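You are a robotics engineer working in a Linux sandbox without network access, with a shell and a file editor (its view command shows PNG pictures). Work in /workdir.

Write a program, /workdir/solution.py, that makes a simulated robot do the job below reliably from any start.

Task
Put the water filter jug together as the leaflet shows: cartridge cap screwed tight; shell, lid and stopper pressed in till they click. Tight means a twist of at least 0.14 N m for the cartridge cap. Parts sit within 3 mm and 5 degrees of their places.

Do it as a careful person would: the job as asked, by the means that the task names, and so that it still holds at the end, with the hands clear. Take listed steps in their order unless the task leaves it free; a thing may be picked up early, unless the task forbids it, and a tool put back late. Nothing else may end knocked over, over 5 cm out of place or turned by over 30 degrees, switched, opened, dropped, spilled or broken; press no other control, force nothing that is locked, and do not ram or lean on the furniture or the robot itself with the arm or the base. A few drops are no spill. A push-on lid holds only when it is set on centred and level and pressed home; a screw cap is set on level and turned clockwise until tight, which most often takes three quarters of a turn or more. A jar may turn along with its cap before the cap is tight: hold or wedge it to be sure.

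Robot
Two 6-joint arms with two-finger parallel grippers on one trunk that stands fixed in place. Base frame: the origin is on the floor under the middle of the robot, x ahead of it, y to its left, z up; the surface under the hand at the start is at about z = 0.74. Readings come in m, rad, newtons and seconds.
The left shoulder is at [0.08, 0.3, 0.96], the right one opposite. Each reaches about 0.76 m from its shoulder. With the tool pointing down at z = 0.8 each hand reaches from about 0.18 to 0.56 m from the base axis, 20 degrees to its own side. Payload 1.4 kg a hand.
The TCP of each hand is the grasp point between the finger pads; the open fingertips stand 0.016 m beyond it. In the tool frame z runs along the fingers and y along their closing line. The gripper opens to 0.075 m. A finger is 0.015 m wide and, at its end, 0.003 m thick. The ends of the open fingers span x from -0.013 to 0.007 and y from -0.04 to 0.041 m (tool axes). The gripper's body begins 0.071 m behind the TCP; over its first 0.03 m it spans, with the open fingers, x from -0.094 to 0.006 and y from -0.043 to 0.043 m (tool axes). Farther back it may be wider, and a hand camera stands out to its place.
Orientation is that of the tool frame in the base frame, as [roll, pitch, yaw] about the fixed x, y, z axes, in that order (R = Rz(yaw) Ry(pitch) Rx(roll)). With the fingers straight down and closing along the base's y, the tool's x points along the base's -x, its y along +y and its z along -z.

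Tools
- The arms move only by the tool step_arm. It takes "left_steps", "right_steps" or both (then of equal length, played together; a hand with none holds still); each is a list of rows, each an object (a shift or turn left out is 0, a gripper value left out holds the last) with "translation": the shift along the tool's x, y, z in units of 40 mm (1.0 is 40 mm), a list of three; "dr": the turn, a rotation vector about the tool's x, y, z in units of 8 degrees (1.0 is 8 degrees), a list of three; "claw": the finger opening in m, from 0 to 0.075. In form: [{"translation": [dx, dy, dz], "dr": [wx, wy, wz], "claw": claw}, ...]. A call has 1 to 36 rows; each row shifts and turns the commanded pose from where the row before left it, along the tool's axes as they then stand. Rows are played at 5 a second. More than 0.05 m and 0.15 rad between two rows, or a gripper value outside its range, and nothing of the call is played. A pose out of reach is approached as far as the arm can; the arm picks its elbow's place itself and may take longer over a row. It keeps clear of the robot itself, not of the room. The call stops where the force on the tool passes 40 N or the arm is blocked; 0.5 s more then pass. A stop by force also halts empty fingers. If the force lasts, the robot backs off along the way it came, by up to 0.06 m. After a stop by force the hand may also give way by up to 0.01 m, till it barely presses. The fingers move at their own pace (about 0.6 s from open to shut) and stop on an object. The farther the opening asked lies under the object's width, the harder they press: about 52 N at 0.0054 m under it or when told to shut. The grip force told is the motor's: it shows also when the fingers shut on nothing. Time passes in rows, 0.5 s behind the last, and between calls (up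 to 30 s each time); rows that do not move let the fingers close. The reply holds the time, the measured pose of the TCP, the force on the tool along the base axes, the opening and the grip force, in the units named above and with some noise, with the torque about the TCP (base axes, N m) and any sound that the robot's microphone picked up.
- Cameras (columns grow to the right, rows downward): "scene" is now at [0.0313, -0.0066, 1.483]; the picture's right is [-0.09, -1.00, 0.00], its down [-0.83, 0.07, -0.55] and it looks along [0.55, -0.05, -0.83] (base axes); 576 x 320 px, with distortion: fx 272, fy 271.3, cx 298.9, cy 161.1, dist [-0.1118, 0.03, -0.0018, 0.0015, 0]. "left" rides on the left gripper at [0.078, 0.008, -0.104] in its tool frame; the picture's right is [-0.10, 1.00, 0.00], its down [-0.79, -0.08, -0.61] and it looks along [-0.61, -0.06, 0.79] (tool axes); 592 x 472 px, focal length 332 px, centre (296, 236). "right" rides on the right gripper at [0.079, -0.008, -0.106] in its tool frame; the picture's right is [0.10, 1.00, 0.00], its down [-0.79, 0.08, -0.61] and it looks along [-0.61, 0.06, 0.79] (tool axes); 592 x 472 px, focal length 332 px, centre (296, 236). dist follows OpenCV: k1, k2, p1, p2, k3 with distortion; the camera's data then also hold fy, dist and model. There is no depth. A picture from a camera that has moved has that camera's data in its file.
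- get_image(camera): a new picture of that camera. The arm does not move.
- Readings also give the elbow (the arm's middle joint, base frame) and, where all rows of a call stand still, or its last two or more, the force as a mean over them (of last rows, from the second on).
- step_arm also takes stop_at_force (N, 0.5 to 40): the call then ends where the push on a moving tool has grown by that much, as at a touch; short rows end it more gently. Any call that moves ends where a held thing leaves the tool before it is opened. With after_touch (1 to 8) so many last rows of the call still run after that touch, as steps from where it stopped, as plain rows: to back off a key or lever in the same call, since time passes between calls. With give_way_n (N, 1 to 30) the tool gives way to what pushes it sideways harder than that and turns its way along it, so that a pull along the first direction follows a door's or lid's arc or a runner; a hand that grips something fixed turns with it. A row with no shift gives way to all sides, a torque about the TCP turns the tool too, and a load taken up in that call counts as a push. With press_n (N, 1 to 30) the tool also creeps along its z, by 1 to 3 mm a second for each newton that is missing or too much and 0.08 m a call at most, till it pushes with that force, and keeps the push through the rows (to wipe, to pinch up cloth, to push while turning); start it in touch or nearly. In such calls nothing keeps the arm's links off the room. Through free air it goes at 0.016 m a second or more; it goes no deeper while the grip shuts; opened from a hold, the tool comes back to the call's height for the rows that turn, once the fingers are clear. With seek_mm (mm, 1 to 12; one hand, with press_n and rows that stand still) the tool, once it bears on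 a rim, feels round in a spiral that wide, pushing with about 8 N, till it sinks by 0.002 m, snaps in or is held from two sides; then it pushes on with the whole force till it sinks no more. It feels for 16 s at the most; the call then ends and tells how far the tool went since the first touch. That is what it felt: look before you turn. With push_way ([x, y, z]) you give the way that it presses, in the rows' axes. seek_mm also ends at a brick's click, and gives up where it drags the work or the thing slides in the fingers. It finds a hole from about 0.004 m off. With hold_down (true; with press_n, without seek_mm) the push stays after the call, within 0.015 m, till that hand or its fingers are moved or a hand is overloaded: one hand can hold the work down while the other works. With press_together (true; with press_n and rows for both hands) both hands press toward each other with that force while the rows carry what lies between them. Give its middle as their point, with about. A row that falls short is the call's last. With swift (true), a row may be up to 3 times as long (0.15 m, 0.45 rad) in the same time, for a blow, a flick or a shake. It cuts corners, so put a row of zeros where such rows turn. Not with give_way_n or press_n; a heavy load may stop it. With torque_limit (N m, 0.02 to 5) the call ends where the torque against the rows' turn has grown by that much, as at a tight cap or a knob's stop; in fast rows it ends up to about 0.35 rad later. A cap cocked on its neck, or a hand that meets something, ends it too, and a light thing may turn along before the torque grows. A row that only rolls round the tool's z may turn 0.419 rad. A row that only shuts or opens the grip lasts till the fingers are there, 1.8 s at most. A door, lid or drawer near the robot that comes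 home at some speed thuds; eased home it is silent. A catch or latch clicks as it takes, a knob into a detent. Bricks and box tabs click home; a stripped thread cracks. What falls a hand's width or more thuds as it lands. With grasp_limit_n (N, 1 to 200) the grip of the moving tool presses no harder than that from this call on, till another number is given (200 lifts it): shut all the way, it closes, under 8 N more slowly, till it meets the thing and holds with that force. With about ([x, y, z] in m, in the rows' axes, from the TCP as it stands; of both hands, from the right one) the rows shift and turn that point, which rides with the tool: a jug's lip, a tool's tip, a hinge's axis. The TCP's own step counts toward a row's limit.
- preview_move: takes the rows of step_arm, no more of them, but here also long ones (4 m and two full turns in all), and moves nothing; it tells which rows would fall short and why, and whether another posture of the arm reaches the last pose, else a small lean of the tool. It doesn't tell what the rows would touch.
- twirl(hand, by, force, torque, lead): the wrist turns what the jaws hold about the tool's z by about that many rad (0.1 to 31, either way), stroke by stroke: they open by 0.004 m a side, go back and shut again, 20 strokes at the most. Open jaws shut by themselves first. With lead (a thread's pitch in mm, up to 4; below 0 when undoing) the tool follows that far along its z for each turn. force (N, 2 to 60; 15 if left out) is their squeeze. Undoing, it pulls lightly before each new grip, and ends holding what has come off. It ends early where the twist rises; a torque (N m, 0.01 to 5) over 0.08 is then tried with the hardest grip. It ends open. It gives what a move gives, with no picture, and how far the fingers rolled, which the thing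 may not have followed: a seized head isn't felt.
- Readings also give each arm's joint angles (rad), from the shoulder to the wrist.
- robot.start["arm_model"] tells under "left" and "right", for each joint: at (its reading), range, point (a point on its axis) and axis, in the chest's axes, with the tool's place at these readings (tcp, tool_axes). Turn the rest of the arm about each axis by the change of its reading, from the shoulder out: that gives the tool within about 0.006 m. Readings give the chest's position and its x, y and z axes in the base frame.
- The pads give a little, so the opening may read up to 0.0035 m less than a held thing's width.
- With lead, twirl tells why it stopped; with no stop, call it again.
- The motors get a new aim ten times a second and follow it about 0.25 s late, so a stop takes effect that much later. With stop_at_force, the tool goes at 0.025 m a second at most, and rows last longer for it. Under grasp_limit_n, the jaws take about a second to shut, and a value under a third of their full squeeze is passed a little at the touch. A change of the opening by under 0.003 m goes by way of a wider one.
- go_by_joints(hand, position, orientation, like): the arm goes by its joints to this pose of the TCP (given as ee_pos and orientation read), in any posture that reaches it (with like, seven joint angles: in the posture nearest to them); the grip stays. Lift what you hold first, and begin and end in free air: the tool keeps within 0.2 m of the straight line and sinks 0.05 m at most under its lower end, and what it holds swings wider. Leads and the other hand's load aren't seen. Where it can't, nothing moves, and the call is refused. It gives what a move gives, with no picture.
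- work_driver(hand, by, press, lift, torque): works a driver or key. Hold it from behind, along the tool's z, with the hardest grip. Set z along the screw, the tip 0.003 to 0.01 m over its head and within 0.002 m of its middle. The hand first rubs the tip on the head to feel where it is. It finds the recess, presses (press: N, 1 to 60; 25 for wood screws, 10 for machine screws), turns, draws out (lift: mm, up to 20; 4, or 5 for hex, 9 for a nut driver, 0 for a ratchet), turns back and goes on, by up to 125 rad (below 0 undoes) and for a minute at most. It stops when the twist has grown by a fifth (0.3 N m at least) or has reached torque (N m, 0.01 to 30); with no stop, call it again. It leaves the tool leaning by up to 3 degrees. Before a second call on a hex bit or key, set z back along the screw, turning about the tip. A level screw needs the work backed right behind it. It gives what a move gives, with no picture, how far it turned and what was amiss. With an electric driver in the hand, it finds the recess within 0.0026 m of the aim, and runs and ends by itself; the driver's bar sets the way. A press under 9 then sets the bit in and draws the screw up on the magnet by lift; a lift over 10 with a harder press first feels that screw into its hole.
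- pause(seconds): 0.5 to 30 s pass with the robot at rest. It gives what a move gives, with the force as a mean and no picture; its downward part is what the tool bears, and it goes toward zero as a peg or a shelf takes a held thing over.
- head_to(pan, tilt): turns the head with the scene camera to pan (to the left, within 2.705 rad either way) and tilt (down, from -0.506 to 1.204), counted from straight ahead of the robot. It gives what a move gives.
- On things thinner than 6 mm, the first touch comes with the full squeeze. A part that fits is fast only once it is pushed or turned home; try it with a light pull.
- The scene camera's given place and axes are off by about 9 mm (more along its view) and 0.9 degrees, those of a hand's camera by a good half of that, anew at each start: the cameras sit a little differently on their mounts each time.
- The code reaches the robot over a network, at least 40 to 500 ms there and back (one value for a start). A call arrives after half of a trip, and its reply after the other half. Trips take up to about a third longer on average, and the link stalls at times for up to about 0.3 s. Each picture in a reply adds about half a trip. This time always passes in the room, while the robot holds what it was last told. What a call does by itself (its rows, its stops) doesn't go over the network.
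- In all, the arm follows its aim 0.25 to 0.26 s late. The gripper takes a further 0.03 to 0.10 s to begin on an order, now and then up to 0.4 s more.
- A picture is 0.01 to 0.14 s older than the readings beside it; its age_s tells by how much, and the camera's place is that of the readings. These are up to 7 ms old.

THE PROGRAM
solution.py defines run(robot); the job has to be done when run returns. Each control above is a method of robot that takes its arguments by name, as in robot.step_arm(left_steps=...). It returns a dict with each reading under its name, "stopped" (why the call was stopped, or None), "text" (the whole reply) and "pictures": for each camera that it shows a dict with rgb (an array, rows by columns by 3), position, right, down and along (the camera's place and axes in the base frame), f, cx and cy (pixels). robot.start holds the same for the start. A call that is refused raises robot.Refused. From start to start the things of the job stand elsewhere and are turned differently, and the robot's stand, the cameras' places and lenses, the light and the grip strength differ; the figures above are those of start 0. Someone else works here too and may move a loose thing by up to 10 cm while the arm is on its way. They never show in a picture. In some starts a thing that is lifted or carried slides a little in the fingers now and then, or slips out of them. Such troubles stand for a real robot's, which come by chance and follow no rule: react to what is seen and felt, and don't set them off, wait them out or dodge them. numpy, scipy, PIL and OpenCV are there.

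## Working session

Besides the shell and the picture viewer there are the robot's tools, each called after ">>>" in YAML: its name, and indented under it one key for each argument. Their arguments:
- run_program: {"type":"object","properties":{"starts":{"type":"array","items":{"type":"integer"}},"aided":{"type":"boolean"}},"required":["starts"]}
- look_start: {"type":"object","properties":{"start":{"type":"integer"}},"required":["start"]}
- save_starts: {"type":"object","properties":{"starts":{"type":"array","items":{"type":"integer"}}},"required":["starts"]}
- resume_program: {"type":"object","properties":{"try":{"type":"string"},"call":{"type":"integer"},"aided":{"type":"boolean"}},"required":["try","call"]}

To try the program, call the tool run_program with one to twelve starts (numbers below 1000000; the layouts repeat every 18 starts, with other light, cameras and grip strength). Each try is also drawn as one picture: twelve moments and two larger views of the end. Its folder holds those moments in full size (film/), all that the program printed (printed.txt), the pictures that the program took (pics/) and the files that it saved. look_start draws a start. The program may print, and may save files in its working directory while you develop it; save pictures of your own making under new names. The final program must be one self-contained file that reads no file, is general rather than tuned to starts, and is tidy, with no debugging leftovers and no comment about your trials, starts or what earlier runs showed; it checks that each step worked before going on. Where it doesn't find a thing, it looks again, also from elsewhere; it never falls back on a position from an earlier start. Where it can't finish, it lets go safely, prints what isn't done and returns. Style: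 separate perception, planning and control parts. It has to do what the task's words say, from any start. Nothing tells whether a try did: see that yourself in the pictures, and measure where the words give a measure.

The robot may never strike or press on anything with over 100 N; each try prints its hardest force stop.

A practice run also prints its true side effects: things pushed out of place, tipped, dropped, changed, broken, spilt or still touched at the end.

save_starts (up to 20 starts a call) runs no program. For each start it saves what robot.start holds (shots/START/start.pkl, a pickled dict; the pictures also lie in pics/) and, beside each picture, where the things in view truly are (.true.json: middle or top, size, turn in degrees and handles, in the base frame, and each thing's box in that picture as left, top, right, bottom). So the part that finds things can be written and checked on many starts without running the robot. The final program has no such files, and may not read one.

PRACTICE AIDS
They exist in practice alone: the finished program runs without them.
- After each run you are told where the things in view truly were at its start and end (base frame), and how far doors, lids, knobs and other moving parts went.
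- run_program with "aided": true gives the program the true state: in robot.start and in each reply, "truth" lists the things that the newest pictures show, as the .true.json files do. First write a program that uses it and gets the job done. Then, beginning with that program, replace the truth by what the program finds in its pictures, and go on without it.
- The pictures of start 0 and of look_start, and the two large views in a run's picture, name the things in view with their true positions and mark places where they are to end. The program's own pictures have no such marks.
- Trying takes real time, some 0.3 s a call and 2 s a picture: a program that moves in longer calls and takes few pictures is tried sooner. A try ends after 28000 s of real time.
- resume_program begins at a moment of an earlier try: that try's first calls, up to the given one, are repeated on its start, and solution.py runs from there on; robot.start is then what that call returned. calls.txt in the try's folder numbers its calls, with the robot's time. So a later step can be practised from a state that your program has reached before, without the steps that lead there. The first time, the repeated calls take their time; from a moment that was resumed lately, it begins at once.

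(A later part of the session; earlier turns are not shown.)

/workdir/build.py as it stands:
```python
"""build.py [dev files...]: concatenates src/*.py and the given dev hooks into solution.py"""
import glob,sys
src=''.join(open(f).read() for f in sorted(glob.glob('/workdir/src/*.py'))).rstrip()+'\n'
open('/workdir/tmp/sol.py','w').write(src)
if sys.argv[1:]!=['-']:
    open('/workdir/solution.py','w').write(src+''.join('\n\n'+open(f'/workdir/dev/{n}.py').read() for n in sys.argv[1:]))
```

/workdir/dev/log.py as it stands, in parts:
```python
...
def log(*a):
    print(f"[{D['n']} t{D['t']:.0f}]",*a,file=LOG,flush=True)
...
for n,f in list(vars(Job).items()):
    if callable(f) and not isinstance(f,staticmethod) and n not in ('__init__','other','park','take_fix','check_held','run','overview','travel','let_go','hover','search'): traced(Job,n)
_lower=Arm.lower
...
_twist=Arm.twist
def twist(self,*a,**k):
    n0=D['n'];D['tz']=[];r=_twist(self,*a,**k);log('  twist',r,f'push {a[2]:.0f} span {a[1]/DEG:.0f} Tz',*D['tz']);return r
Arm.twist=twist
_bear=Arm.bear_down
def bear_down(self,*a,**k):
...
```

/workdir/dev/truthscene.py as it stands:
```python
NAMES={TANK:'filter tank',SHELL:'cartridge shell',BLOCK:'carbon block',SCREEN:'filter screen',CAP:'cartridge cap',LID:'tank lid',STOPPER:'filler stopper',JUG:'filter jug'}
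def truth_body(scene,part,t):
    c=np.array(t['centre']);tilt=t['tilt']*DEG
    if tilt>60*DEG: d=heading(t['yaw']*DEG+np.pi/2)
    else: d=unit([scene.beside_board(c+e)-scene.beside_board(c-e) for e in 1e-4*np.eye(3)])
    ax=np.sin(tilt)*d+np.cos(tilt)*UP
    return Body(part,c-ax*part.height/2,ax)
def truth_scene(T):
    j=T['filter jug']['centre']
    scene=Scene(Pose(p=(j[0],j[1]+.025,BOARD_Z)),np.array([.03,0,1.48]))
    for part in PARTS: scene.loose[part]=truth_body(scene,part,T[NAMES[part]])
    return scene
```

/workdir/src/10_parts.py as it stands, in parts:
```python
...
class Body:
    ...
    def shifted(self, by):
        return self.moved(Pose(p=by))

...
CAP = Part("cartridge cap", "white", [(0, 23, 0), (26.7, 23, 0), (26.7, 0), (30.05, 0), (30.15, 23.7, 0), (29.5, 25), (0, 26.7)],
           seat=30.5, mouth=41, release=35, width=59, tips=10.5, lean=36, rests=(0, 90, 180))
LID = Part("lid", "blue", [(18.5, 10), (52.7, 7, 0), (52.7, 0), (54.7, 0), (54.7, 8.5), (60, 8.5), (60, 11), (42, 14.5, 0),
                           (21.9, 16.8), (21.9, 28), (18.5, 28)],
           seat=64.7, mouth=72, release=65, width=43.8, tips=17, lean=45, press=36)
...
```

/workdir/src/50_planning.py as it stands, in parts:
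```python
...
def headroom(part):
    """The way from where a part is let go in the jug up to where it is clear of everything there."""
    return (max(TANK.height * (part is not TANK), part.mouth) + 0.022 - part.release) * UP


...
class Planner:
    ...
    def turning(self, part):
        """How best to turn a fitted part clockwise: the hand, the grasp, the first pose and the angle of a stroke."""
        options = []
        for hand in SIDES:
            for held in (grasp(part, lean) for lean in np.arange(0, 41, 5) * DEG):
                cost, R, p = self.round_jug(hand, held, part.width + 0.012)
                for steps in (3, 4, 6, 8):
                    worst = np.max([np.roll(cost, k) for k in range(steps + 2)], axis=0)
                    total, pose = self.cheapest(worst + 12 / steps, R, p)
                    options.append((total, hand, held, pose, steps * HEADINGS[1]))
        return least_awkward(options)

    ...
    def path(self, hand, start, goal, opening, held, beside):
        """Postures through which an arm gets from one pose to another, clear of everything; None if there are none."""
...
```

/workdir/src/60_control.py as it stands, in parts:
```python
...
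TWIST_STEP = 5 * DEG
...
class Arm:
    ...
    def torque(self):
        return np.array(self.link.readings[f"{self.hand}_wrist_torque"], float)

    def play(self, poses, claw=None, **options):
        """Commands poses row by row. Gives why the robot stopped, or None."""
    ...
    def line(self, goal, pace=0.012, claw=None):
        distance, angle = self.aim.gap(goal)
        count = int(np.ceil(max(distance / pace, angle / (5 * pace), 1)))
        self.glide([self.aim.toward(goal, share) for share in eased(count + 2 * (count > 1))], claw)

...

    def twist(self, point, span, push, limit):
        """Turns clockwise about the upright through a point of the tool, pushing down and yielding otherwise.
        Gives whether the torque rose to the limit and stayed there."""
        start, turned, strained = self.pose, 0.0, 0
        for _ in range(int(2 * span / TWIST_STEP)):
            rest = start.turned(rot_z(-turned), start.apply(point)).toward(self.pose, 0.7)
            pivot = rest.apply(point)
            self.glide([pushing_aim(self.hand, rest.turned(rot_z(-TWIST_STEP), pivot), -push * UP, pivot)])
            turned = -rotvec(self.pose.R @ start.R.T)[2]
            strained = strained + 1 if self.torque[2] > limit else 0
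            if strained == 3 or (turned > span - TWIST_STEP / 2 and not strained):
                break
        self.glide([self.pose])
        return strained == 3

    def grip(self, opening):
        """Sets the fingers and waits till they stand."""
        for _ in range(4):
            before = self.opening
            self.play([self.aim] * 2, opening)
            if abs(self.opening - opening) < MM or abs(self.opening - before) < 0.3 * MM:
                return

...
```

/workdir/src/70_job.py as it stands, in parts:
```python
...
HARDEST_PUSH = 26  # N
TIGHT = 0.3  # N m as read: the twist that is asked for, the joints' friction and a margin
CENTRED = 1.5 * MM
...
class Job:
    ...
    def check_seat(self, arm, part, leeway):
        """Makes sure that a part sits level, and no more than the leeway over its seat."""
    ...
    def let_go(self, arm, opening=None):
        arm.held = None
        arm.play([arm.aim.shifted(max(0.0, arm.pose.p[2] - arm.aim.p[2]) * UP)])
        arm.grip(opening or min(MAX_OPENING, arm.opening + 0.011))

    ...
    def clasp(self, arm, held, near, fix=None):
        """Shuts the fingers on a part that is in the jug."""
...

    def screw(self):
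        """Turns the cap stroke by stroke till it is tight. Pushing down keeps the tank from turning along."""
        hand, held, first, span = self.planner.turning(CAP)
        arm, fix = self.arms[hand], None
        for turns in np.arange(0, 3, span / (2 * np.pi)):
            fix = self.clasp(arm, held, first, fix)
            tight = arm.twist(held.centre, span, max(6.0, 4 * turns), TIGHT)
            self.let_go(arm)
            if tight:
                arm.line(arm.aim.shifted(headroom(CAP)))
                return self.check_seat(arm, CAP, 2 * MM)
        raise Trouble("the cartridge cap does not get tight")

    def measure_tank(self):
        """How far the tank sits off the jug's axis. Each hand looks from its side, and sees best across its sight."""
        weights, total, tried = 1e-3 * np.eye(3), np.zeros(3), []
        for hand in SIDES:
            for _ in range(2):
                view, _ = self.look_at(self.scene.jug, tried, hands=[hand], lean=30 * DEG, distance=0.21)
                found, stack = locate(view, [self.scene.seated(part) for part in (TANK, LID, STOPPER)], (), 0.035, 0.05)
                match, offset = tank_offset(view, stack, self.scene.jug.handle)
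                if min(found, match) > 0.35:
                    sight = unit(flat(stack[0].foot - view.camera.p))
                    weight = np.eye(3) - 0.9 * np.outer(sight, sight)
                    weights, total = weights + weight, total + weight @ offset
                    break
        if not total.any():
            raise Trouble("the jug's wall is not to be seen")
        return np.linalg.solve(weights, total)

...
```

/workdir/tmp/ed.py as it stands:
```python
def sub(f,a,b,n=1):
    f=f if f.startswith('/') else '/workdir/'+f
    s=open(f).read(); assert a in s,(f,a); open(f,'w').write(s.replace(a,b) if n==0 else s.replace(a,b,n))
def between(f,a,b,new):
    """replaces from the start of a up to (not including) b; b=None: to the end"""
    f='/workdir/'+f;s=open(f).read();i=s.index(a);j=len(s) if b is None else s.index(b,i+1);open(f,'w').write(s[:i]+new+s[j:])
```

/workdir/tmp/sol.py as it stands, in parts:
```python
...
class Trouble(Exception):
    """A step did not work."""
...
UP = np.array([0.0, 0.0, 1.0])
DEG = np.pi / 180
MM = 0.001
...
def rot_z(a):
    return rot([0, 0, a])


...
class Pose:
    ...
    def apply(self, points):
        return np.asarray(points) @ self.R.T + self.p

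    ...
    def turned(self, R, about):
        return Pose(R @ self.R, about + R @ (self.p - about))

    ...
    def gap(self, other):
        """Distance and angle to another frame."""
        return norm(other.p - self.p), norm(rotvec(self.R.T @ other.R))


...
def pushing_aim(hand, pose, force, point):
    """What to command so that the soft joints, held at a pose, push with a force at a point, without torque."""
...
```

```bash
cd /workdir/tmp; cat ed.py; cat mock.py; python - <<'E'
from ed import *
between('60_control.py','    def twist(self','    def grip(self','''    def twist(self, point, angle, push, limit):
        """Turns clockwise about the upright through a point of the tool, pushing down.
        Gives whether the turn ended early because the torque had grown by the limit."""
        start = self.pose
        pivot = start.apply(point)
        first, *aims = (pushing_aim(self.hand, start.turned(rot_z(-turn), pivot), -push * UP, pivot)
                        for turn in np.linspace(0, angle, 1 + round(angle / TWIST_STEP)))
        self.line(first, 0.02)
        return bool(self.play(aims, torque_limit=limit))

''')
between('70_job.py','    def screw(self','    def measure_tank','''    def stroke(self, arm, held, span, torques):
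        """Turns the clasped cap bit by bit, and notes the torque after each bit. Pushing down keeps the tank and
        the jug from turning along. Gives the angle at which the cap came to a stop, or None."""
        start = arm.pose
        for _ in range(round(span / TURN_BIT)):
            strained = sum(torque > TIGHT for torque in torques[-3:])
            if strained == 3:
                break
            if arm.twist(held.centre, TURN_BIT, 16 + 5 * strained, 1.8 * TIGHT):
                return start.gap(arm.pose)[1]
            torques.append(arm.torque[2])
        return None

    def screw(self):
        """Turns the cap stroke by stroke till it stops and, gripped anew, goes no farther, or takes the jug along."""
        hand, held, first, span = self.planner.turning(CAP)
        arm, fix, torques, stop = self.arms[hand], None, [0.0], None
        for _ in range(6 + int(4 * np.pi / span)):
            fix = self.clasp(arm, held, first, fix)
            earlier, stop = stop, self.stroke(arm, held, span, torques)
            arm.line(arm.pose, 0.02)
            self.let_go(arm)
            if stop is not None:
                arm.aim = arm.pose
            if min(torques[-3:]) > TIGHT or (None not in (earlier, stop) and stop < 8 * DEG):
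                arm.line(arm.aim.shifted(headroom(CAP)))
                return self.check_seat(arm, CAP, 2 * MM)
        raise Trouble("the cartridge cap does not get tight")

''')
sub('70_job.py',"TIGHT = 0.3  # N m as read: the twist that is asked for, the joints' friction and a margin","TIGHT = 0.14  # N m\nTURN_BIT = 20 * DEG")
sub('50_planning.py',"for steps in (3, 4, 6, 8):","for steps in (2, 4, 6, 8):")
sub('10_parts.py','''[(18.5, 10), (52.7, 7, 0), (52.7, 0), (54.7, 0), (54.7, 8.5), (60, 8.5), (60, 11), (42, 14.5, 0),
                           (21.9, 16.8), (21.9, 28), (18.5, 28)]''','''[(18.4, 10.9), (52.2, 7.9, 0), (52.2, 0), (54.4, 0), (54.4, 8.9), (60, 8.9), (60, 11.8),
                           (42, 13.4, 0), (22.4, 14.5), (22.4, 28), (18.4, 28)]''')
s=open('../dev/log.py').read()
a=s.index('def twist(');b=s.index('Arm.twist=twist')
s=s[:a]+'''def twist(self,*a,**k):
    p0=self.pose;r=_twist(self,*a,**k);D.setdefault('bits',[]).append(f"{p0.gap(self.pose)[1]/DEG:.0f}:{'STOP' if r else int(round(self.torque[2]*100))}");return r
'''+s[b:]
s=s.replace("_bear=Arm.bear_down","""_stroke=Job.stroke
def stroke(self,*a,**k):
    D['bits']=[];r=_stroke(self,*a,**k);log('  twist',*D['bits']);return r
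Job.stroke=stroke
_bear=Arm.bear_down""").replace("'hover','search')","'hover','search','stroke')")
open('../dev/log.py','w').write(s)
E
cd ..; ./lg 010_start27 0 2000 | grep -v "^.*look_at" | head -70
```

```text
def sub(f,a,b,n=1):
    f=f if f.startswith('/') else '/workdir/'+f
    s=open(f).read(); assert a in s,(f,a); open(f,'w').write(s.replace(a,b) if n==0 else s.replace(a,b,n))
def between(f,a,b,new):
    """replaces from the start of a up to (not including) b; b=None: to the end"""
    f='/workdir/'+f;s=open(f).read();i=s.index(a);j=len(s) if b is None else s.index(b,i+1);open(f,'w').write(s[:i]+new+s[j:])
"""mock.py N...: runs solution.py on a kinematic mock with perfect vision; catches Python errors and planning dead ends"""
import sys,os,json,pickle,glob,time,numpy as np
from scipy.spatial.transform import Rotation
def play(n,verbose):
    os.makedirs('/tmp/mock',exist_ok=True);os.chdir('/tmp/mock')
    src=open('/workdir/solution.py').read()
    cut=src.index('# ---- development logging') if '# ---- development logging' in src else len(src)
    G={'__name__':'sol'};exec(compile(src[:cut],'/workdir/solution.py','exec'),G)
    Pose,rot=G['Pose'],G['rot']
    G['locate']=lambda view,bodies,*a,**k:(0.8,list(bodies))
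    G['refine']=lambda view,bodies,*a,**k:(0.8,list(bodies))
    G['recognise']=lambda view,scene,guess,*a,**k:(0.8,guess)
    G['calibrate_mount']=lambda shots,stated:(0.9,stated)
    G['Survey'].update=lambda *a:None;G['Survey'].jug=lambda s,scene:(.6,scene.jug)
    G['seat_of']=lambda v,t,part,o:(.8,part.seat,0);offs=[1e-4,1e-4,.003,.003]
    G['tank_offset']=lambda *a:(.8,np.array([offs.pop() if offs else 1e-4,0,0]))
    if os.path.exists('/workdir/tmp/mock_extra.py'): exec(open('/workdir/tmp/mock_extra.py').read(),G)
    exec(open('/workdir/dev/truthscene.py').read(),G)
    start=pickle.load(open(f'/workdir/shots/{n}/start.pkl','rb'))
    T={t['name']:t for f in glob.glob(f'/workdir/shots/{n}/pics/*.true.json') for t in json.load(open(f))['things']}
    start['truth']=list(T.values())
    exec(compile('\n'*src[:cut].count('\n')+src[cut:],'/workdir/solution.py','exec'),G)
    G['Job'].find_board=lambda self:G['truth_scene'](T)
    if 'keep' in G: G['keep']=lambda *a:None
    class R:
        class Refused(Exception): pass
        def __init__(s):
            s.start=start;s.t=0;s.w={h:.075 for h in G['SIDES']};s.tw=0
            s.c={h:Pose(Rotation.from_euler('xyz',start[h+'_orientation']).as_matrix(),start[h+'_ee_pos']) for h in s.w}
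            s.m={h:s.c[h].inverse()@G['camera_of'](start['pictures'][h]) for h in s.w}
        def reply(s):
            r={'stopped':None,'text':'heard: snap','time':s.t,'pictures':{}}
            for h,c in s.c.items(): r.update({h+'_ee_pos':c.p.tolist(),h+'_orientation':Rotation.from_matrix(c.R).as_euler('xyz').tolist(),h+'_grip_width':s.w[h],h+'_ft_force':[0,0,0],h+'_wrist_torque':[0,0,.4*(s.tw>115)]})
            return r
        def step_arm(s,left_steps=None,right_steps=None,**k):
            for h,rows in (('left',left_steps),('right',right_steps)):
                if rows is None: continue
                json.dumps(rows);assert 1<=len(rows)<=36
                for r in rows:
                    t,d=np.array(r['translation'])*.04,np.array(r['dr'])*np.pi*8/180
                    assert np.linalg.norm(t)<.05 and np.linalg.norm(d)<.15
                    s.c[h]=s.c[h]@Pose(rot(d),t);s.t+=.2
                    if 'claw' in r:
                        f=sys._getframe();w=0
                        while f:
                            if f.f_code.co_name in('take','clasp'): w=(f.f_locals['held'].shape if 'held' in f.f_locals else G['CAP']).width-.001;break
                            f=f.f_back
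                        s.w[h]=max(r['claw'],w)
            s.tw+=sys._getframe(5).f_code.co_name=='twist' or sys._getframe(4).f_code.co_name=='twist';s.t+=.8;return s.reply()
        def pause(s,seconds): s.t+=seconds;return s.reply()
        def head_to(s,**k): return s.reply()
        def get_image(s,camera):
            p=dict(start['pictures'][camera])
            if camera in s.c:
                c=s.c[camera]@s.m[camera];p.update(position=c.p,right=c.R[:,0],down=c.R[:,1],along=c.R[:,2])
            return {'stopped':None,'text':'','pictures':{camera:p},'truth':start['truth']}
    r=R();t0=time.time();print(n,end=': ');G['run'](r)
    if 'LOG' in G:
        L=open('log.txt').read()
        if 'Traceback' in L and ('Trouble:' not in L or verbose): print(L[L.index('Traceback'):][-900:])
    else: print(f'sim {r.t:.0f} cpu {time.time()-t0:.0f}')
for n in sys.argv[1:]: play(int(n),len(sys.argv)==2)
[0 t0] prepare
[10 t13] find_board
[12 t14] survey
[14 t16] JUG 0.57 [439.3 83.2] -88
[14 t16] SURVEY tank [473 238] shell [598 -131] block [287 -13] screen [461 -281] cap [355 -179] lid [388 426] stopper [300 133]
[14 t16] register
[16 t21] register 0.54 jug c[451.2 79.4 850.8] ax[-3.3 0.5] tilt3.3 moved [11.9 -3.7 9.8]
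[19 t30] register 0.66 jug c[444.6 98.3 847.6] ax[-0.2 -2.3] tilt2.3 moved [5.2 15.1 6.6]
[19 t30] fit tank
[19 t30] fetch tank
[19 t30] examine tank
[19 t30] survey tank
[22 t37] JUG 0.57 [444.1 86.7] -88
[22 t37] SURVEY tank [478 241] shell [603 -127] block [292 -9] screen [465 -277] cap [360 -175] lid [393 430] stopper [304 136]
[24 t42] examine 0.82 tank c[479.8 243.5 794.8] ax[-2.7 -1.2] tilt3.0 moved [1.3 1.6 2.8]
[24 t42] take left tank c[12 -56.5 38.1] ax[-24.2 -0 ] tilt155.0 
[26 t46] take 0.05 tank c[485.9 224.2 759.2] ax[3.9 1 ] tilt4.0 moved [7.4 -17.7 -32.8]
[26 t46] TROUBLE in take : the tank is not where it was
[26 t46] recover tank
[26 t46] withdraw left
[30 t51] withdraw right
[30 t51] survey
[33 t56] JUG 0.56 [444.4 86.7] -88
[33 t56] SURVEY tank [462 303] shell [603 -127] block [292 -9] screen [465 -277] cap [360 -175] lid [393 430] stopper [304 136]
[33 t56] fit tank
[33 t56] fetch tank
[33 t56] examine tank
[33 t56] survey tank
[35 t58] JUG 0.57 [444.1 86.7] -88
[35 t58] SURVEY tank [462 303] shell [603 -127] block [292 -9] screen [465 -277] cap [360 -175] lid [393 430] stopper [304 136]
[37 t62] examine 0.84 tank c[460.1 307.4 794.1] ax[-2.4 -1.8] tilt3.0 moved [-1.9 3.6 2.1]
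[37 t62] take left tank c[12 -56.5 38.1] ax[-24.2 -0 ] tilt155.0 
[39 t64] take 0.84 tank c[458 311.4 794.6] ax[-2.2 -2.4] tilt3.2 moved [-4.1 7.6 2.6]
[41 t66] take 0.78 tank c[457 310.6 794.6] ax[-2.1 -2.5] tilt3.2 moved [-1 -0.8 -0 ]
[47 t72] check_held 0.74 tank c[449.5 312 822.9] ax[-0.3 -5 ] tilt5.0 moved [-1.6 2.2 -3.7]
[47 t72] insert left
[48 t75] STOPPED stopped in row 11 (left hand): the held thing left the tool; the commanded pose is now the measured one
[48 t75] TROUBLE in insert : the arm was stopped (stopped in row 11 (left hand): the held thing left the tool; the commanded pose is now the measured one)
[48 t75] recover tank
[48 t75] withdraw left
[52 t80] withdraw right
[52 t80] survey
[55 t84] JUG 0.56 [443.9 86.7] -88
[55 t84] SURVEY tank -- shell [603 -127] block [292 -9] screen [465 -277] cap [360 -175] lid [393 430] stopper [304 136]
[55 t84] fit tank
[55 t84] fetch tank
[55 t84] examine tank
[55 t84] survey tank
[57 t86] JUG 0.57 [444 86.7] -88
[57 t86] SURVEY tank -- shell [603 -127] block [292 -9] screen [465 -277] cap [360 -175] lid [393 430] stopper [304 136]
[59 t88] JUG 0.56 [446.9 88.3] -88
[59 t88] SURVEY tank [388 383] shell [602 -125] block [294 -8] screen [468 -277] cap [363 -175] lid [387 426] stopper [307 138]
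[61 t92] examine 0.23 tank c[382 373.2 780.8] ax[-11.8 -10.7] tilt16.1 moved [-6.4 -10.7 -11.2]
[63 t96] examine 0.16 tank c[374.2 375.8 804.1] ax[-2.1 6 ] tilt6.3 moved [-14.1 -8 12.1]
[63 t96] survey tank
[66 t103] JUG 0.57 [444.2 86.7] -88
[66 t103] SURVEY tank -- shell [602 -128] block [292 -8] screen [465 -276] cap [363 -177] lid [387 426] stopper [304 137]
[68 t105] JUG 0.56 [447.5 88.1] -88
[68 t105] SURVEY tank -- shell [601 -125] block [294 -7] screen [468 -276] cap [364 -174] lid [390 426] stopper [304 137]
[70 t108] JUG 0.56 [445.1 87.3] -91
[70 t108] SURVEY tank [661 347] shell [600 -128] block [291 -9] screen [463 -277] cap [357 -175] lid [390 426] stopper [304 137]
[72 t112] examine 0.14 tank c[672 309.2 789.6] ax[5 1.8] tilt5.4 moved [10.7 -38.2 5.9]
[74 t115] examine 0.10 tank c[667.8 341.6 778 ] ax[7.7 4 ] tilt8.7 moved [6.6 -5.8 -5.8]
[74 t115] survey tank
[77 t120] JUG 0.55 [444.1 86.7] -88
[77 t120] SURVEY tank -- shell [599 -125] block [291 -9] screen [467 -278] cap [360 -175] lid [390 426] stopper [307 138]
[79 t122] JUG 0.58 [447.2 88 ] -88
[79 t122] SURVEY tank -- shell [603 -124] block [293 -8] screen [468 -275] cap [363 -175] lid [390 426] stopper [307 138]
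[81 t125] JUG 0.57 [444.8 87.4] -90
[81 t125] SURVEY tank -- shell [598 -126] block [287 -9] screen [464 -276] cap [359 -176] lid [390 426] stopper [304 138]Traceback (most recent call last):
  File "<stdin>", line 2, in <module>
  File "/workdir/tmp/ed.py", line 6, in between
    f='/workdir/'+f;s=open(f).read();i=s.index(a);j=len(s) if b is None else s.index(b,i+1);open(f,'w').write(s[:i]+new+s[j:])
                      ~~~~^^^
FileNotFoundError: [Errno 2] No such file or directory: '/workdir/60_control.py'
```

```bash
cd /workdir/tmp; cat > ed.py <<'E'
import glob,os
def _f(f):
    if f.startswith('/'): return f
    return '/workdir/'+f if os.path.isfile('/workdir/'+f) else glob.glob(f'/workdir/src/*{f}*')[0]
def sub(f,a,b,n=1):
    f=_f(f);s=open(f).read(); assert a in s,(f,a); open(f,'w').write(s.replace(a,b) if n==0 else s.replace(a,b,n))
def between(f,a,b,new):
    """replaces from the start of a up to (not including) b; b=None: to the end"""
    f=_f(f);s=open(f).read();i=s.index(a);j=len(s) if b is None else s.index(b,i+1);open(f,'w').write(s[:i]+new+s[j:])
E
python - <<'E'
from ed import *
between('60_control.py','    def twist(self','    def grip(self','''    def twist(self, point, angle, push, limit):
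        """Turns clockwise about the upright through a point of the tool, pushing down.
        Gives whether the turn ended early because the torque had grown by the limit."""
        start = self.pose
        pivot = start.apply(point)
        first, *aims = (pushing_aim(self.hand, start.turned(rot_z(-turn), pivot), -push * UP, pivot)
                        for turn in np.linspace(0, angle, 1 + round(angle / TWIST_STEP)))
        self.line(first, 0.02)
        return bool(self.play(aims, torque_limit=limit))

''')
between('70_job.py','    def screw(self','    def measure_tank','''    def stroke(self, arm, held, span, torques):
        """Turns the clasped cap bit by bit, and notes the torque after each bit. Pushing down keeps the tank and
        the jug from turning along. Gives the angle at which the cap came to a stop, or None."""
        start = arm.pose
        for _ in range(round(span / TURN_BIT)):
            strained = sum(torque > TIGHT for torque in torques[-3:])
            if strained == 3:
                break
            if arm.twist(held.centre, TURN_BIT, 16 + 5 * strained, 1.8 * TIGHT):
                return start.gap(arm.pose)[1]
            torques.append(arm.torque[2])
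        return None

    def screw(self):
        """Turns the cap stroke by stroke till it stops and, gripped anew, goes no farther, or takes the jug along."""
        hand, held, first, span = self.planner.turning(CAP)
        arm, fix, torques, stop = self.arms[hand], None, [0.0], None
        for _ in range(6 + int(4 * np.pi / span)):
            fix = self.clasp(arm, held, first, fix)
            earlier, stop = stop, self.stroke(arm, held, span, torques)
            arm.line(arm.pose, 0.02)
            self.let_go(arm)
            if stop is not None:
                arm.aim = arm.pose
            if min(torques[-3:]) > TIGHT or (None not in (earlier, stop) and stop < 8 * DEG):
                arm.line(arm.aim.shifted(headroom(CAP)))
                return self.check_seat(arm, CAP, 2 * MM)
        raise Trouble("the cartridge cap does not get tight")

''')
sub('70_job.py',"TIGHT = 0.3  # N m as read: the twist that is asked for, the joints' friction and a margin","TIGHT = 0.14  # N m\nTURN_BIT = 20 * DEG")
sub('50_planning.py',"for steps in (3, 4, 6, 8):","for steps in (2, 4, 6, 8):")
sub('10_parts.py','''[(18.5, 10), (52.7, 7, 0), (52.7, 0), (54.7, 0), (54.7, 8.5), (60, 8.5), (60, 11), (42, 14.5, 0),
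                           (21.9, 16.8), (21.9, 28), (18.5, 28)]''','''[(18.4, 10.9), (52.2, 7.9, 0), (52.2, 0), (54.4, 0), (54.4, 8.9), (60, 8.9), (60, 11.8),
                           (42, 13.4, 0), (22.4, 14.5), (22.4, 28), (18.4, 28)]''')
s=open('../dev/log.py').read()
a=s.index('def twist(');b=s.index('Arm.twist=twist')
s=s[:a]+'''def twist(self,*a,**k):
    p0=self.pose;r=_twist(self,*a,**k);D.setdefault('bits',[]).append(f"{p0.gap(self.pose)[1]/DEG:.0f}:{'STOP' if r else int(round(self.torque[2]*100))}");return r
'''+s[b:]
s=s.replace("_bear=Arm.bear_down","""_stroke=Job.stroke
def stroke(self,*a,**k):
    D['bits']=[];r=_stroke(self,*a,**k);log('  twist',*D['bits']);return r
Job.stroke=stroke
_bear=Arm.bear_down""").replace("'hover','search')","'hover','search','stroke')")
open('../dev/log.py','w').write(s)
sub('tmp/mock.py','s.tw>115','s.tw>54')
E
cd ..; cat src/20_vision.py; grep -l "left the tool" runs/*/log.txt
```

```text
# ======================================================================================
# Perception: fitting outlines to pictures
# ======================================================================================

PAINT = {"white": (200, 202, 200), "blue": (55, 105, 185), "black": (40, 40, 42)}
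GROUND_PAINT = (125.0, 95.0, 60.0)
GLASS_STEP = (-1.3, 0.0, 1.3)  # a wall of the jug makes things bluer; a step longer than 1 lets fainter edges count
# One finger's outline as its hand's camera sees it, in tool axes, y counted from the pad.
FINGER = MM * np.array([(3.2, 25.2, -60.2), (5.6, 23.3, -49.4), (5.5, 7.5, -11.4), (5.3, 2.6, 16.3),
                        (3.9, 0.3, 16.8), (-8.6, -0.4, 12.9), (-55.4, 2.5, -40.2)])


def sample(image, xy):
    """Bilinear look-up of an image at pixel positions of shape (n, m, 2)."""
    xy = xy.astype(np.float32)
    return cv2.remap(image, xy[..., 0], xy[..., 1], cv2.INTER_LINEAR, borderMode=cv2.BORDER_REPLICATE)


def camera_of(picture):
    axes = np.c_[picture["right"], picture["down"], picture["along"]]
    return Pose(Rotation.from_matrix(axes).as_matrix(), picture["position"])


def finger_outlines(opening):
    return [(FINGER + [0, opening / 2, 0]) * [1, side, 1] for side in (1, -1)]


class View:
    """A picture freed of distortion, with its camera's frame."""

    def __init__(self, picture, camera=None, zoom=1):
        self.camera = camera or camera_of(picture)
        self.f = zoom * float(picture["f"])
        self.middle = zoom * np.array([picture["cx"], picture["cy"]]) - 0.5
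        self.rgb = np.asarray(picture["rgb"], np.float32)
        if "dist" in picture:
            lens = np.array([[picture["f"], 0, picture["cx"] - 0.5], [0, picture["fy"], picture["cy"] - 0.5], [0, 0, 1]])
            ideal = np.array([[self.f, 0, self.middle[0]], [0, self.f, self.middle[1]], [0, 0, 1]])
            size = (zoom * self.rgb.shape[1], zoom * self.rgb.shape[0])
            maps = cv2.initUndistortRectifyMap(lens, np.array(picture["dist"], float), None, ideal, size, cv2.CV_32FC1)
            self.rgb = cv2.remap(self.rgb, *maps, cv2.INTER_CUBIC, borderMode=cv2.BORDER_REPLICATE).clip(0, 255)
        elif zoom != 1:
            self.rgb = cv2.resize(self.rgb, None, fx=zoom, fy=zoom, interpolation=cv2.INTER_CUBIC).clip(0, 255)
        self.smooth = cv2.GaussianBlur(self.rgb, (0, 0), 0.6)
        self.gx = cv2.Scharr(self.smooth, -1, 1, 0) / 32
        self.gy = cv2.Scharr(self.smooth, -1, 0, 1) / 32
        self.free = np.zeros(self.rgb.shape[:2], np.uint8)
        self.free[3:-3, 3:-3] = 1
        self._coarse = None

    def project(self, points):
        local = (np.asarray(points) - self.camera.p) @ self.camera.R
        return self.middle + self.f * local[..., :2] / np.maximum(local[..., 2:], 0.005)

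    def rays(self, pixels):
        xy = (np.asarray(pixels, float) - self.middle) / self.f
        return np.concatenate([xy, np.ones_like(xy[..., :1])], -1) @ self.camera.R.T

    def on_level(self, pixels, z):
        """The points at height z that these pixels show."""
        rays = self.rays(pixels)
        return self.camera.p + rays * (z - self.camera.p[2]) / np.minimum(rays[..., 2:], -1e-3)

    def shows(self, pixels):
        x, y = np.rint(pixels).astype(int).T
        return self.free[np.clip(y, 0, len(self.free) - 1), np.clip(x, 0, self.free.shape[1] - 1)] > 0

    def overlap(self, a, b):
        """Whether two bodies may overlap in the picture."""
        sights = [body.centre - self.camera.p for body in (a, b)]
        sizes = [np.hypot(body.shape.radius, body.shape.height / 2) / norm(sight) for body, sight in zip((a, b), sights)]
        return angle_between(*sights) < np.arcsin(np.minimum(sizes, 1)).sum()

    def cover(self, points, margin=3):
        """Leaves out the area that a polygon in space hides."""
        polygon = [np.rint(self.project(points)).astype(np.int32)]
        cv2.fillPoly(self.free, polygon, 0)
        cv2.polylines(self.free, polygon, True, 0, 2 * margin + 1)

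    def cover_gripper(self, tool, opening):
        for finger in finger_outlines(opening):
            self.cover(tool.apply(finger))
        self.cover(tool.apply([(5 * MM, y, z) for y, z in ((-0.1, -0.057), (0.1, -0.057), (0.1, -0.1), (-0.1, -0.1))]))

    def normals(self, points, tangents):
        along = unit(self.project(points + 1e-4 * tangents) - self.project(points))
        return along[:, ::-1] * [1, -1]

    def slopes(self, points, normals):
        """How far each point's image moves along its normal, per metre that the point moves."""
        local = (points - self.camera.p) @ self.camera.R
        depth = local[:, 2:]
        return (self.f / depth * np.c_[normals, -(normals * local[:, :2] / depth).sum(1)]) @ self.camera.R.T

    def paint(self, pixels, bodies):
        """The colours that the bodies, lit from above, should have at these pixels."""
        rays = self.rays(pixels)
        depth, colour = np.full(len(rays), np.inf), np.tile(GROUND_PAINT, (len(rays), 1))
        for body in bodies:
            t, normal = body.cast(self.camera.p, rays)
            nearer = t < depth
            depth[nearer] = t[nearer]
            colour[nearer] = (0.6 + 0.4 * normal[nearer, 2:]) * PAINT[body.shape.colour]
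        return colour

    def edges(self, pixels, normals, contrast, reach):
        """For each outline point: how far along its normal the best fitting edge lies, and how clear it is."""
        steps = np.arange(-2 * reach - 1, 2 * reach + 1.01, 0.5)
        xy = pixels[:, None] + steps[:, None] * normals[:, None]
        gx, gy = sample(self.gx, xy), sample(self.gy, xy)
        nx, ny = normals.T[:, :, None, None].astype(np.float32)
        crossing, along = gx * nx + gy * ny, gx * ny - gy * nx
        size = np.sqrt(np.einsum("ijk,ijk->ij", crossing, crossing))
        level = 1.2 + 0.02 * sample(self.smooth, xy[:, ::3]).mean(axis=(1, 2))[:, None]
        level /= np.linalg.norm(contrast, axis=1, keepdims=True).clip(1)
        clear = np.maximum(size - 1.5 * np.sqrt(np.einsum("ijk,ijk->ij", along, along)), 0) / level
        clear = clear ** 2 / (1 + clear ** 2) * (0.8 + 0.2 * np.tanh(clear / 6))
        clear *= np.einsum("ijk,ik->ij", crossing, contrast.astype(np.float32)) >= -0.1 * size
        before, here, after = size[:, :-2], size[:, 1:-1], size[:, 2:]
        clear = clear[:, 1:-1] * ((here >= before) & (here > after))
        offset = steps[1:-1] + 0.25 * np.clip((after - before) / np.maximum(2 * here - before - after, 1e-6), -1, 1)
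        pick = np.arange(len(pixels)), (clear * np.exp(-0.5 * (offset / reach) ** 2)).argmax(1)
        return offset[pick], clear[pick]

    def coarse(self):
        """Colour gradients at half size, scaled by the brightness around them, in a blank frame."""
        if self._coarse is None:
            small = cv2.pyrDown(self.rgb)
            scale = self.free[::2, ::2, None] / (48 + cv2.blur(small.mean(2), (7, 7))[..., None])
            self._coarse = [np.pad(scale * cv2.Scharr(small, -1, *d), ((80, 80), (80, 80), (0, 0))) for d in ((1, 0), (0, 1))]
        return self._coarse


def outline(view, bodies, others=(), pitch=3.0):
    """The visible edge points of bodies, their tangents, and the colour step expected across each."""
    eye = view.camera.p
    solid = [b for b in (*bodies, *others) if b.shape.colour in PAINT]
    pieces = []
    for body in bodies:
        points, tangents, outward = body.lines(eye, pitch * norm(body.centre - eye) / view.f)
        near = [other for other in solid if view.overlap(body, other)]
        seen = view.shows(view.project(points))
        for other in near:
            seen[seen] = other.crossings(eye, points[seen] + 0.15 * MM * outward[seen] - eye).min((0, 2)) > 1
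        points, tangents = points[seen], tangents[seen]
        pixels, normals = view.project(points), view.normals(points, tangents)
        if body.shape.colour in PAINT:
            before, after = np.split(view.paint(np.vstack([pixels - 0.5 * normals, pixels + 0.5 * normals]), near), 2)
            pieces.append((points, tangents, unit(after - before) * (np.linalg.norm(after - before, axis=1)[:, None] > 18)))
        else:
            before, after = (np.isfinite(body.crossings(eye, view.rays(pixels + s * normals))).sum((0, 2)) for s in (-0.5, 0.5))
            edge = before != after
            pieces.append((points[edge], tangents[edge], np.outer(np.sign(after - before)[edge], GLASS_STEP)))
    return [np.vstack(column) for column in zip(*pieces)]


def robust_step(jacobian, offset, clear, reach, stiffness, so_far):
    """One step of a reweighted least-squares fit to edges under a prior. Also gives each point's agreement."""
    step = np.zeros(len(so_far))
    for _ in range(4):
        weighted = jacobian.T * (clear / (1 + ((offset - jacobian @ step) / (0.5 * reach)) ** 2) ** 1.5)
        step = np.linalg.solve(weighted @ jacobian + stiffness, weighted @ offset - stiffness @ so_far)
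    return step, clear * np.exp(-0.5 * ((offset - jacobian @ step) / 0.8) ** 2)


def refine(view, bodies, others=(), reaches=(4, 3, 2, 1.5, 1, 1), place_sd=0.03, axis_sd=0.1):
    """Moves bodies as one until their outline lies on the picture's edges. Gives the match, 0 to 1, and them."""
    pivot, total, match, moved = bodies[0].centre, np.zeros(6), 0.0, list(bodies)
    stiffness = 4 * np.diag(np.r_[np.ones(3) * place_sd, np.ones(3) * axis_sd] ** -2)
    for reach in reaches:
        points, tangents, contrast = outline(view, moved, others)
        if len(points) < 15:
            return 0.0, moved
        normals = view.normals(points, tangents)
        offset, clear = view.edges(view.project(points), normals, contrast, reach)
        slope = view.slopes(points, normals)
        jacobian = np.c_[slope, np.cross(points - moved[0].centre, slope)]
        step, agreement = robust_step(jacobian, offset, clear, reach, stiffness, total)
        total += step
        moved = [b.moved(Pose().turned(rot(total[3:]), pivot).shifted(total[:3])) for b in bodies]
        match = float(agreement.sum() / (len(agreement) + 5))
    return match, moved


def slide(view, bodies, others, window, count=3):
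    """Slides the bodies' outline over a window of the picture. Gives the best scores with the bodies moved there."""
    points, tangents, contrast = outline(view, bodies, others, 5.0)
    if len(points) < 12:
        return []
    keep = slice(None, None, 1 + len(points) // 160)
    cells = np.rint(view.project(points[keep]) / 2).astype(int) + 80
    normals = view.normals(points[keep], tangents[keep])
    half = int(np.clip(window / 2, 2, 78))
    score = np.zeros((2 * half + 1, 2 * half + 1), np.float32)
    for (x, y), (nx, ny), step in zip(cells, normals.astype(np.float32), contrast[keep].astype(np.float32)):
        gx, gy = (g[y - half:y + half + 1, x - half:x + half + 1] for g in view.coarse())
        crossing, along = gx * nx + gy * ny, gx * ny - gy * nx
        size = np.einsum("ijk,ijk->ij", crossing, crossing)
        score += (crossing @ step >= 0) * size / (1 / max(1, step @ step) + size + 6 * np.einsum("ijk,ijk->ij", along, along))
    ys, xs = np.nonzero(score >= cv2.dilate(score, np.ones((5, 5))))
    eye, centre, found = view.camera.p, bodies[0].centre, []
    for i in np.argsort(-score[ys, xs])[:count]:
        ray = view.rays(view.project(centre) + 2.0 * np.array([xs[i] - half, ys[i] - half]))
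        shift = ray * ((centre - eye) @ view.camera.R[:, 2]) + eye - centre
        found.append((float(score[ys[i], xs[i]]) / (len(cells) + 3), [b.shifted(shift) for b in bodies]))
    return found


def best_first(scored):
    return sorted(scored, key=lambda entry: -entry[0])


def locate(view, bodies, others=(), radius=0.015, axis_sd=0.1):
    """Finds bodies, as one, within a radius of where they are expected. Gives the match and them."""
    sight = bodies[0].centre - view.camera.p
    steps = int(np.clip(radius / (0.03 * norm(sight)), 1, 4))
    trials = []
    for depth in np.linspace(-0.8, 0.8, 2 * steps + 1) * radius:
        trials += slide(view, [b.shifted(unit(sight) * depth) for b in bodies], others, view.f * radius / norm(sight))
    starts = [bodies] + [moved for _, moved in best_first(trials)[:4]]
    match, found = best_first(refine(view, start, others, axis_sd=axis_sd) for start in starts)[0]
    return refine(view, found, others, (1.5, 1, 1), axis_sd=axis_sd) if match > 0 else (match, found)


def calibrate_mount(shots, stated):
    """Where a hand's camera truly sits in the tool frame, from (picture, opening) pairs that show the fingers."""
    views = [View(picture) for picture, _ in shots]
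    models = []
    for _, opening in shots:
        rows = [(a + s * (b - a), side * unit(b - a))
                for side, finger in zip((1, -1), finger_outlines(opening))
                for a, b, count in zip(finger, finger[1:], (6, 24, 10, 2, 5, 24))
                for s in (np.arange(count) + 1.5) / (count + 2)]
        models.append([np.array(column) for column in zip(*rows)])
    stiffness = np.diag([0.004 ** -2] * 3 + [0.006 ** -2] * 3)

    def fit(error, reaches):
        for reach in reaches:
            terms = []
            for view, (points, tangents) in zip(views, models):
                view.camera = Pose(rot(error[3:]) @ stated.R, stated.p + error[:3])
                pixels, normals = view.project(points), view.normals(points, tangents)
                offset, clear = view.edges(pixels, normals, np.full((len(points), 3), -0.58), reach)
                slope = view.slopes(points, normals)
                terms.append((-np.c_[slope, np.cross(points - view.camera.p, slope)], offset, clear * view.shows(pixels)))
            step, agreement = robust_step(*map(np.concatenate, zip(*terms)), reach, stiffness, error)
            error = error + step
        return float(agreement.mean()), error

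    starts = [np.r_[stated.R @ shift, 0, 0, 0] for shift in 0.008 * np.vstack([np.zeros(3), np.eye(3), -np.eye(3)])]
    _, error = best_first(fit(start, (12, 10, 8, 6, 4, 3, 2)) for start in starts)[0]
    match, error = fit(error, (2, 1.5, 1, 1, 1))
    return match, Pose(rot(error[3:]) @ stated.R, stated.p + error[:3])


runs/010_start21/log.txt
runs/010_start27/log.txt
```

```bash
cd /workdir; python build.py truthscene log; OMP_NUM_THREADS=1 python tmp/mock.py 0 1 2 3 4 5 6 7 8 9 10 11 12 13 14 15 16 17 2>&1 | cut -c1-150; python - <<'E'
import cv2,numpy as np
ims=[cv2.resize(cv2.imread(f'shots/{n}/pics/000_scene.png')[20:260,130:470],None,fx=2.2,fy=2.2,interpolation=cv2.INTER_CUBIC) for n in (1,7,9,14)]
cv2.imwrite('tmp/a.png',np.vstack([np.hstack(ims[:2]),np.hstack(ims[2:])]))
E
```

```text
0: calls 529 sim 813 wall 7 cpu 7
1: calls 531 sim 815 wall 12 cpu 12
2: calls 564 sim 880 wall 10 cpu 10
3: calls 496 sim 752 wall 5 cpu 5
4: calls 532 sim 822 wall 9 cpu 9
5: calls 529 sim 805 wall 6 cpu 6
6: calls 593 sim 911 wall 9 cpu 9
7: EXC Trouble('neither hand can get there')
calls 185 sim 270 wall 8 cpu 8
8: calls 529 sim 814 wall 10 cpu 10
9: EXC Trouble('neither hand can get there')
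calls 148 sim 218 wall 20 cpu 20
10: calls 498 sim 761 wall 4 cpu 4
11: calls 558 sim 831 wall 8 cpu 8
12: calls 496 sim 765 wall 5 cpu 5
13: calls 498 sim 759 wall 4 cpu 4
14: EXC Trouble('neither hand can get there')
calls 186 sim 275 wall 7 cpu 7
15: calls 529 sim 801 wall 6 cpu 6
16: calls 500 sim 768 wall 5 cpu 5
17: calls 530 sim 826 wall 7 cpu 7
```

View /workdir/tmp/a.png

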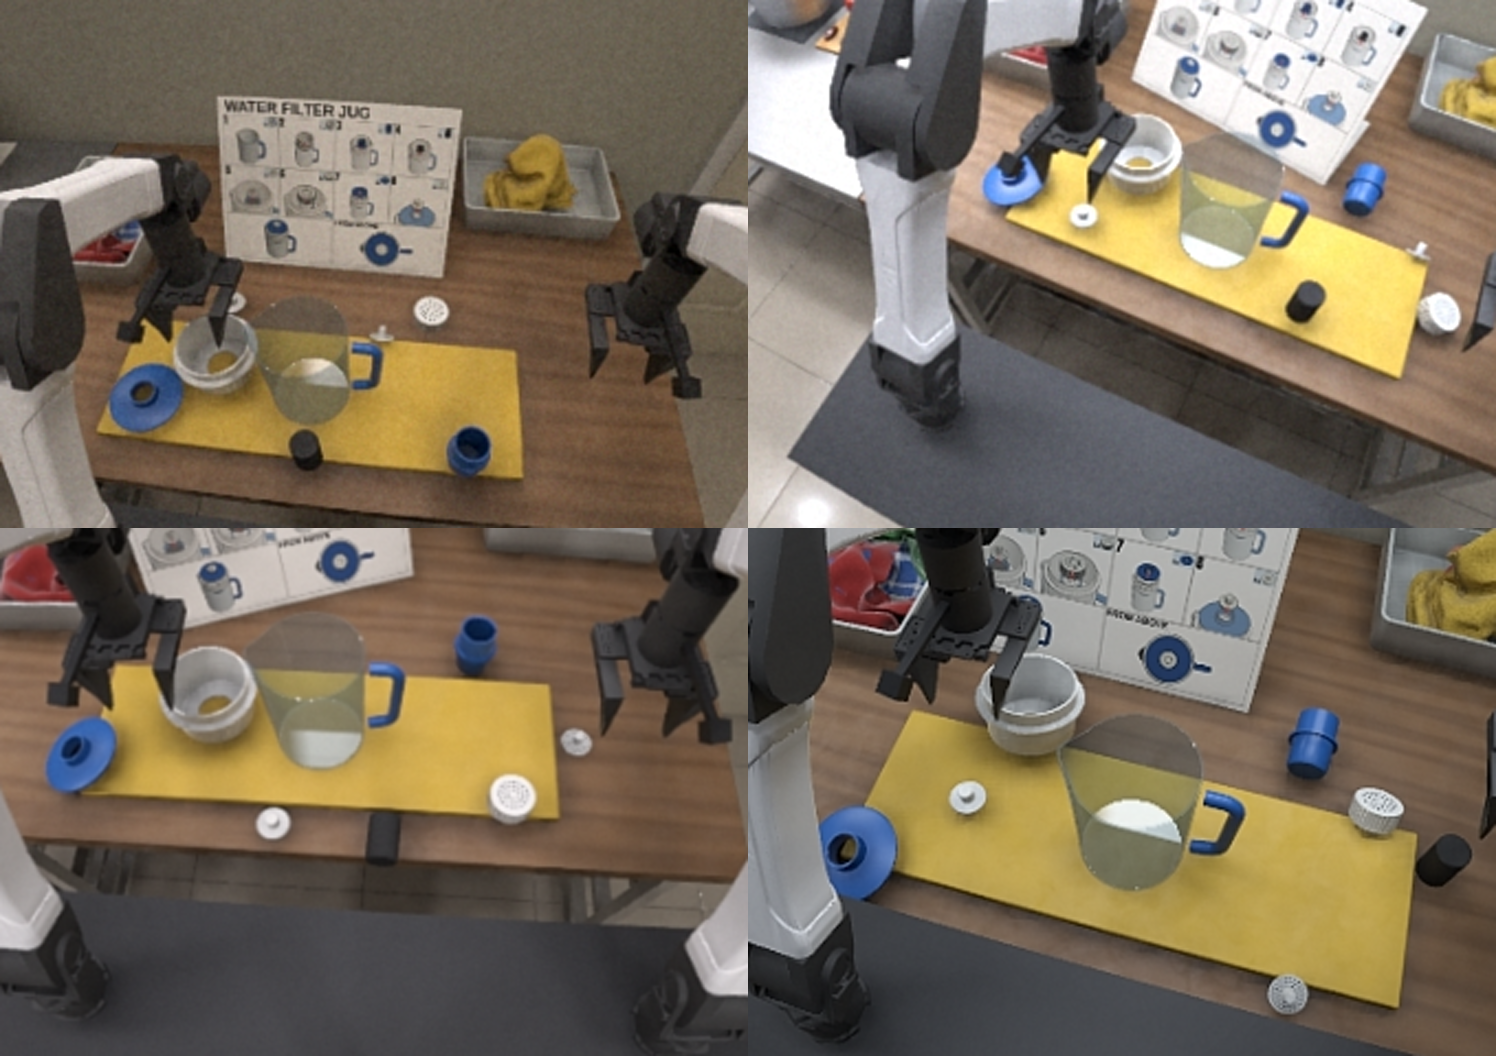

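```bash
cd /workdir; grep -n "\.width\|\.tips\|\.wall\|opening_for\|\.rests\|\.has(" src/*.py | cut -c1-170; cat tmp/surv.py | head -50
```

```text
src/10_parts.py:175:        self.width, self.tips, self.wall = width * MM, tips * MM, wall * MM
src/10_parts.py:176:        self.lean, self.rests = lean * DEG, np.array(rests) * DEG
src/30_scene.py:54:        on_board = self.beside_board(spot) < 0.4 * part.radius and np.abs(part.rests - body.tilt).min() < DEG
src/30_scene.py:59:        rest = min(body.shape.rests, key=lambda tilt: abs(tilt - body.tilt))
src/30_scene.py:73:        for tilt in part.rests[1:]:
src/50_planning.py:34:def opening_for(part):
src/50_planning.py:35:    return min(MAX_OPENING, part.width + 0.03)
src/50_planning.py:41:    height = part.tips + ((PINCH - TIP_CORNERS) @ axis).max()
src/50_planning.py:42:    return Body(part, PINCH - height * axis + [0, side * part.wall, 0], axis)
src/50_planning.py:139:        cost = self.cost(hand, R, p, opening_for(body.shape), [0.045 * backing(R), 0.04 * UP], [body.shape])
src/50_planning.py:151:        return self.cheapest(*self.round_jug(hand, held, held.shape.width))
src/50_planning.py:158:                cost, R, p = self.round_jug(hand, held, part.width + 0.012)
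src/50_planning.py:179:        places = [place for tilt in held.shape.rests for place in self.resting_places(held.shape, tilt)]
src/50_planning.py:194:        grasps = [(hand, grasp(part, lean * DEG, side)) for hand in SIDES for side in ((1, -1) if part.wall else (1,))
src/50_planning.py:203:        for regrasps, tilt in enumerate(part.rests, 1):
src/60_control.py:168:        return max(part.width - 0.006, 0.0004) < self.opening < part.width + (0.011 if part.wall else 0.005)
src/70_job.py:47:        if not arm.held or not arm.has(arm.held.shape) or arm.held.shape in self.scene.inserted:
src/70_job.py:148:        if not arm.has(part):
src/70_job.py:189:        self.travel(arm, pose.shifted(0.045 * backing(pose.R)), opening_for(part))
src/70_job.py:199:        if not arm.has(part):
src/70_job.py:215:        self.let_go(arm, opening_for(part))
src/70_job.py:238:        aside = 0.14 * arm.held.foot[1] / TANK.wall / norm(flat(pose.p - arm_base(arm.hand)))
src/70_job.py:294:            self.travel(arm, near.shifted(headroom(part)), part.width + 0.012)
src/70_job.py:296:            arm.reach(fix.pose_for(near, held, part.release + part.height - part.tips + 0.008), 1.5 * MM)
src/70_job.py:301:        if not arm.has(part):
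from off import *
exec(open('/workdir/dev/truthscene.py').read())
ims=[]
for a in sys.argv[1:]:
    n=int(a.split('start')[-1])%18
    f=f'/workdir/shots/{n}/pics/000_scene.png' if a.isdigit() else [f for f in sorted(glob.glob(f'/workdir/runs/{os.path.basename(a)}/pics/*scene.png')) if '/000_' not in f][0]
    T={t['name']:t for g in glob.glob(f'/workdir/shots/{n}/pics/*.true.json') for t in json.load(open(g))['things']}
    t0=time.time();v=View(picture(f),zoom=2);S=Survey(v);b,L=S.board()
    v.camera=v.camera.shifted(np.clip((v.camera.p[2]-BOARD_Z)*(.66/L-1),-.025,.025)*UP);b,_=S.board()
    tb=truth_scene(T).board;err=b.p-tb.p;v.camera=v.camera.shifted(-err).turned(b.R.T,tb.p);sc=Scene(tb)
    m,sc.jug=S.jug(sc);tint=np.dstack([S.tints['blue']+S.tints['white'],S.tints['white']+.4*S.tints['yellow'],S.tints['white']+S.tints['black']*.6])
    S0=Survey(v);S.update(sc,PARTS)
    print(a[-7:],f'L{L*1000:.0f} e{mm(err[:2]).astype(int)} y{bearing(b.R[:,0])/DEG:.1f} jug {m:.2f} {norm(sc.jug.foot-tb.p)*1000:.0f} {bearing(sc.jug.handle)/DEG+90:.0f} |',*[f"{p.name.split()[-1][:2]} {S0.match([sc.loose[p]],.01)[0]:.2f} {norm(flat(sc.loose[p].centre-T[NAMES[p]]['centre']))*1000:.0f}" if p in sc.loose else '--' for p in PARTS],f'{time.time()-t0:.1f}s')
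    im=cv2.resize((tint.clip(0,1)*255).astype(np.uint8),None,fx=2,fy=2)
    for h in S.silhouettes([*sc.jug.pieces(),*sc.loose.values()]): cv2.polylines(im,[h],True,(0,255,255),1,shift=3)
    c=v.project(tb.p).astype(int);ims.append(cv2.getRectSubPix(im,(700,330),(int(c[0]),int(c[1])-30)))
cv2.imwrite('/workdir/tmp/a.png',grid(ims[:6],2))
```

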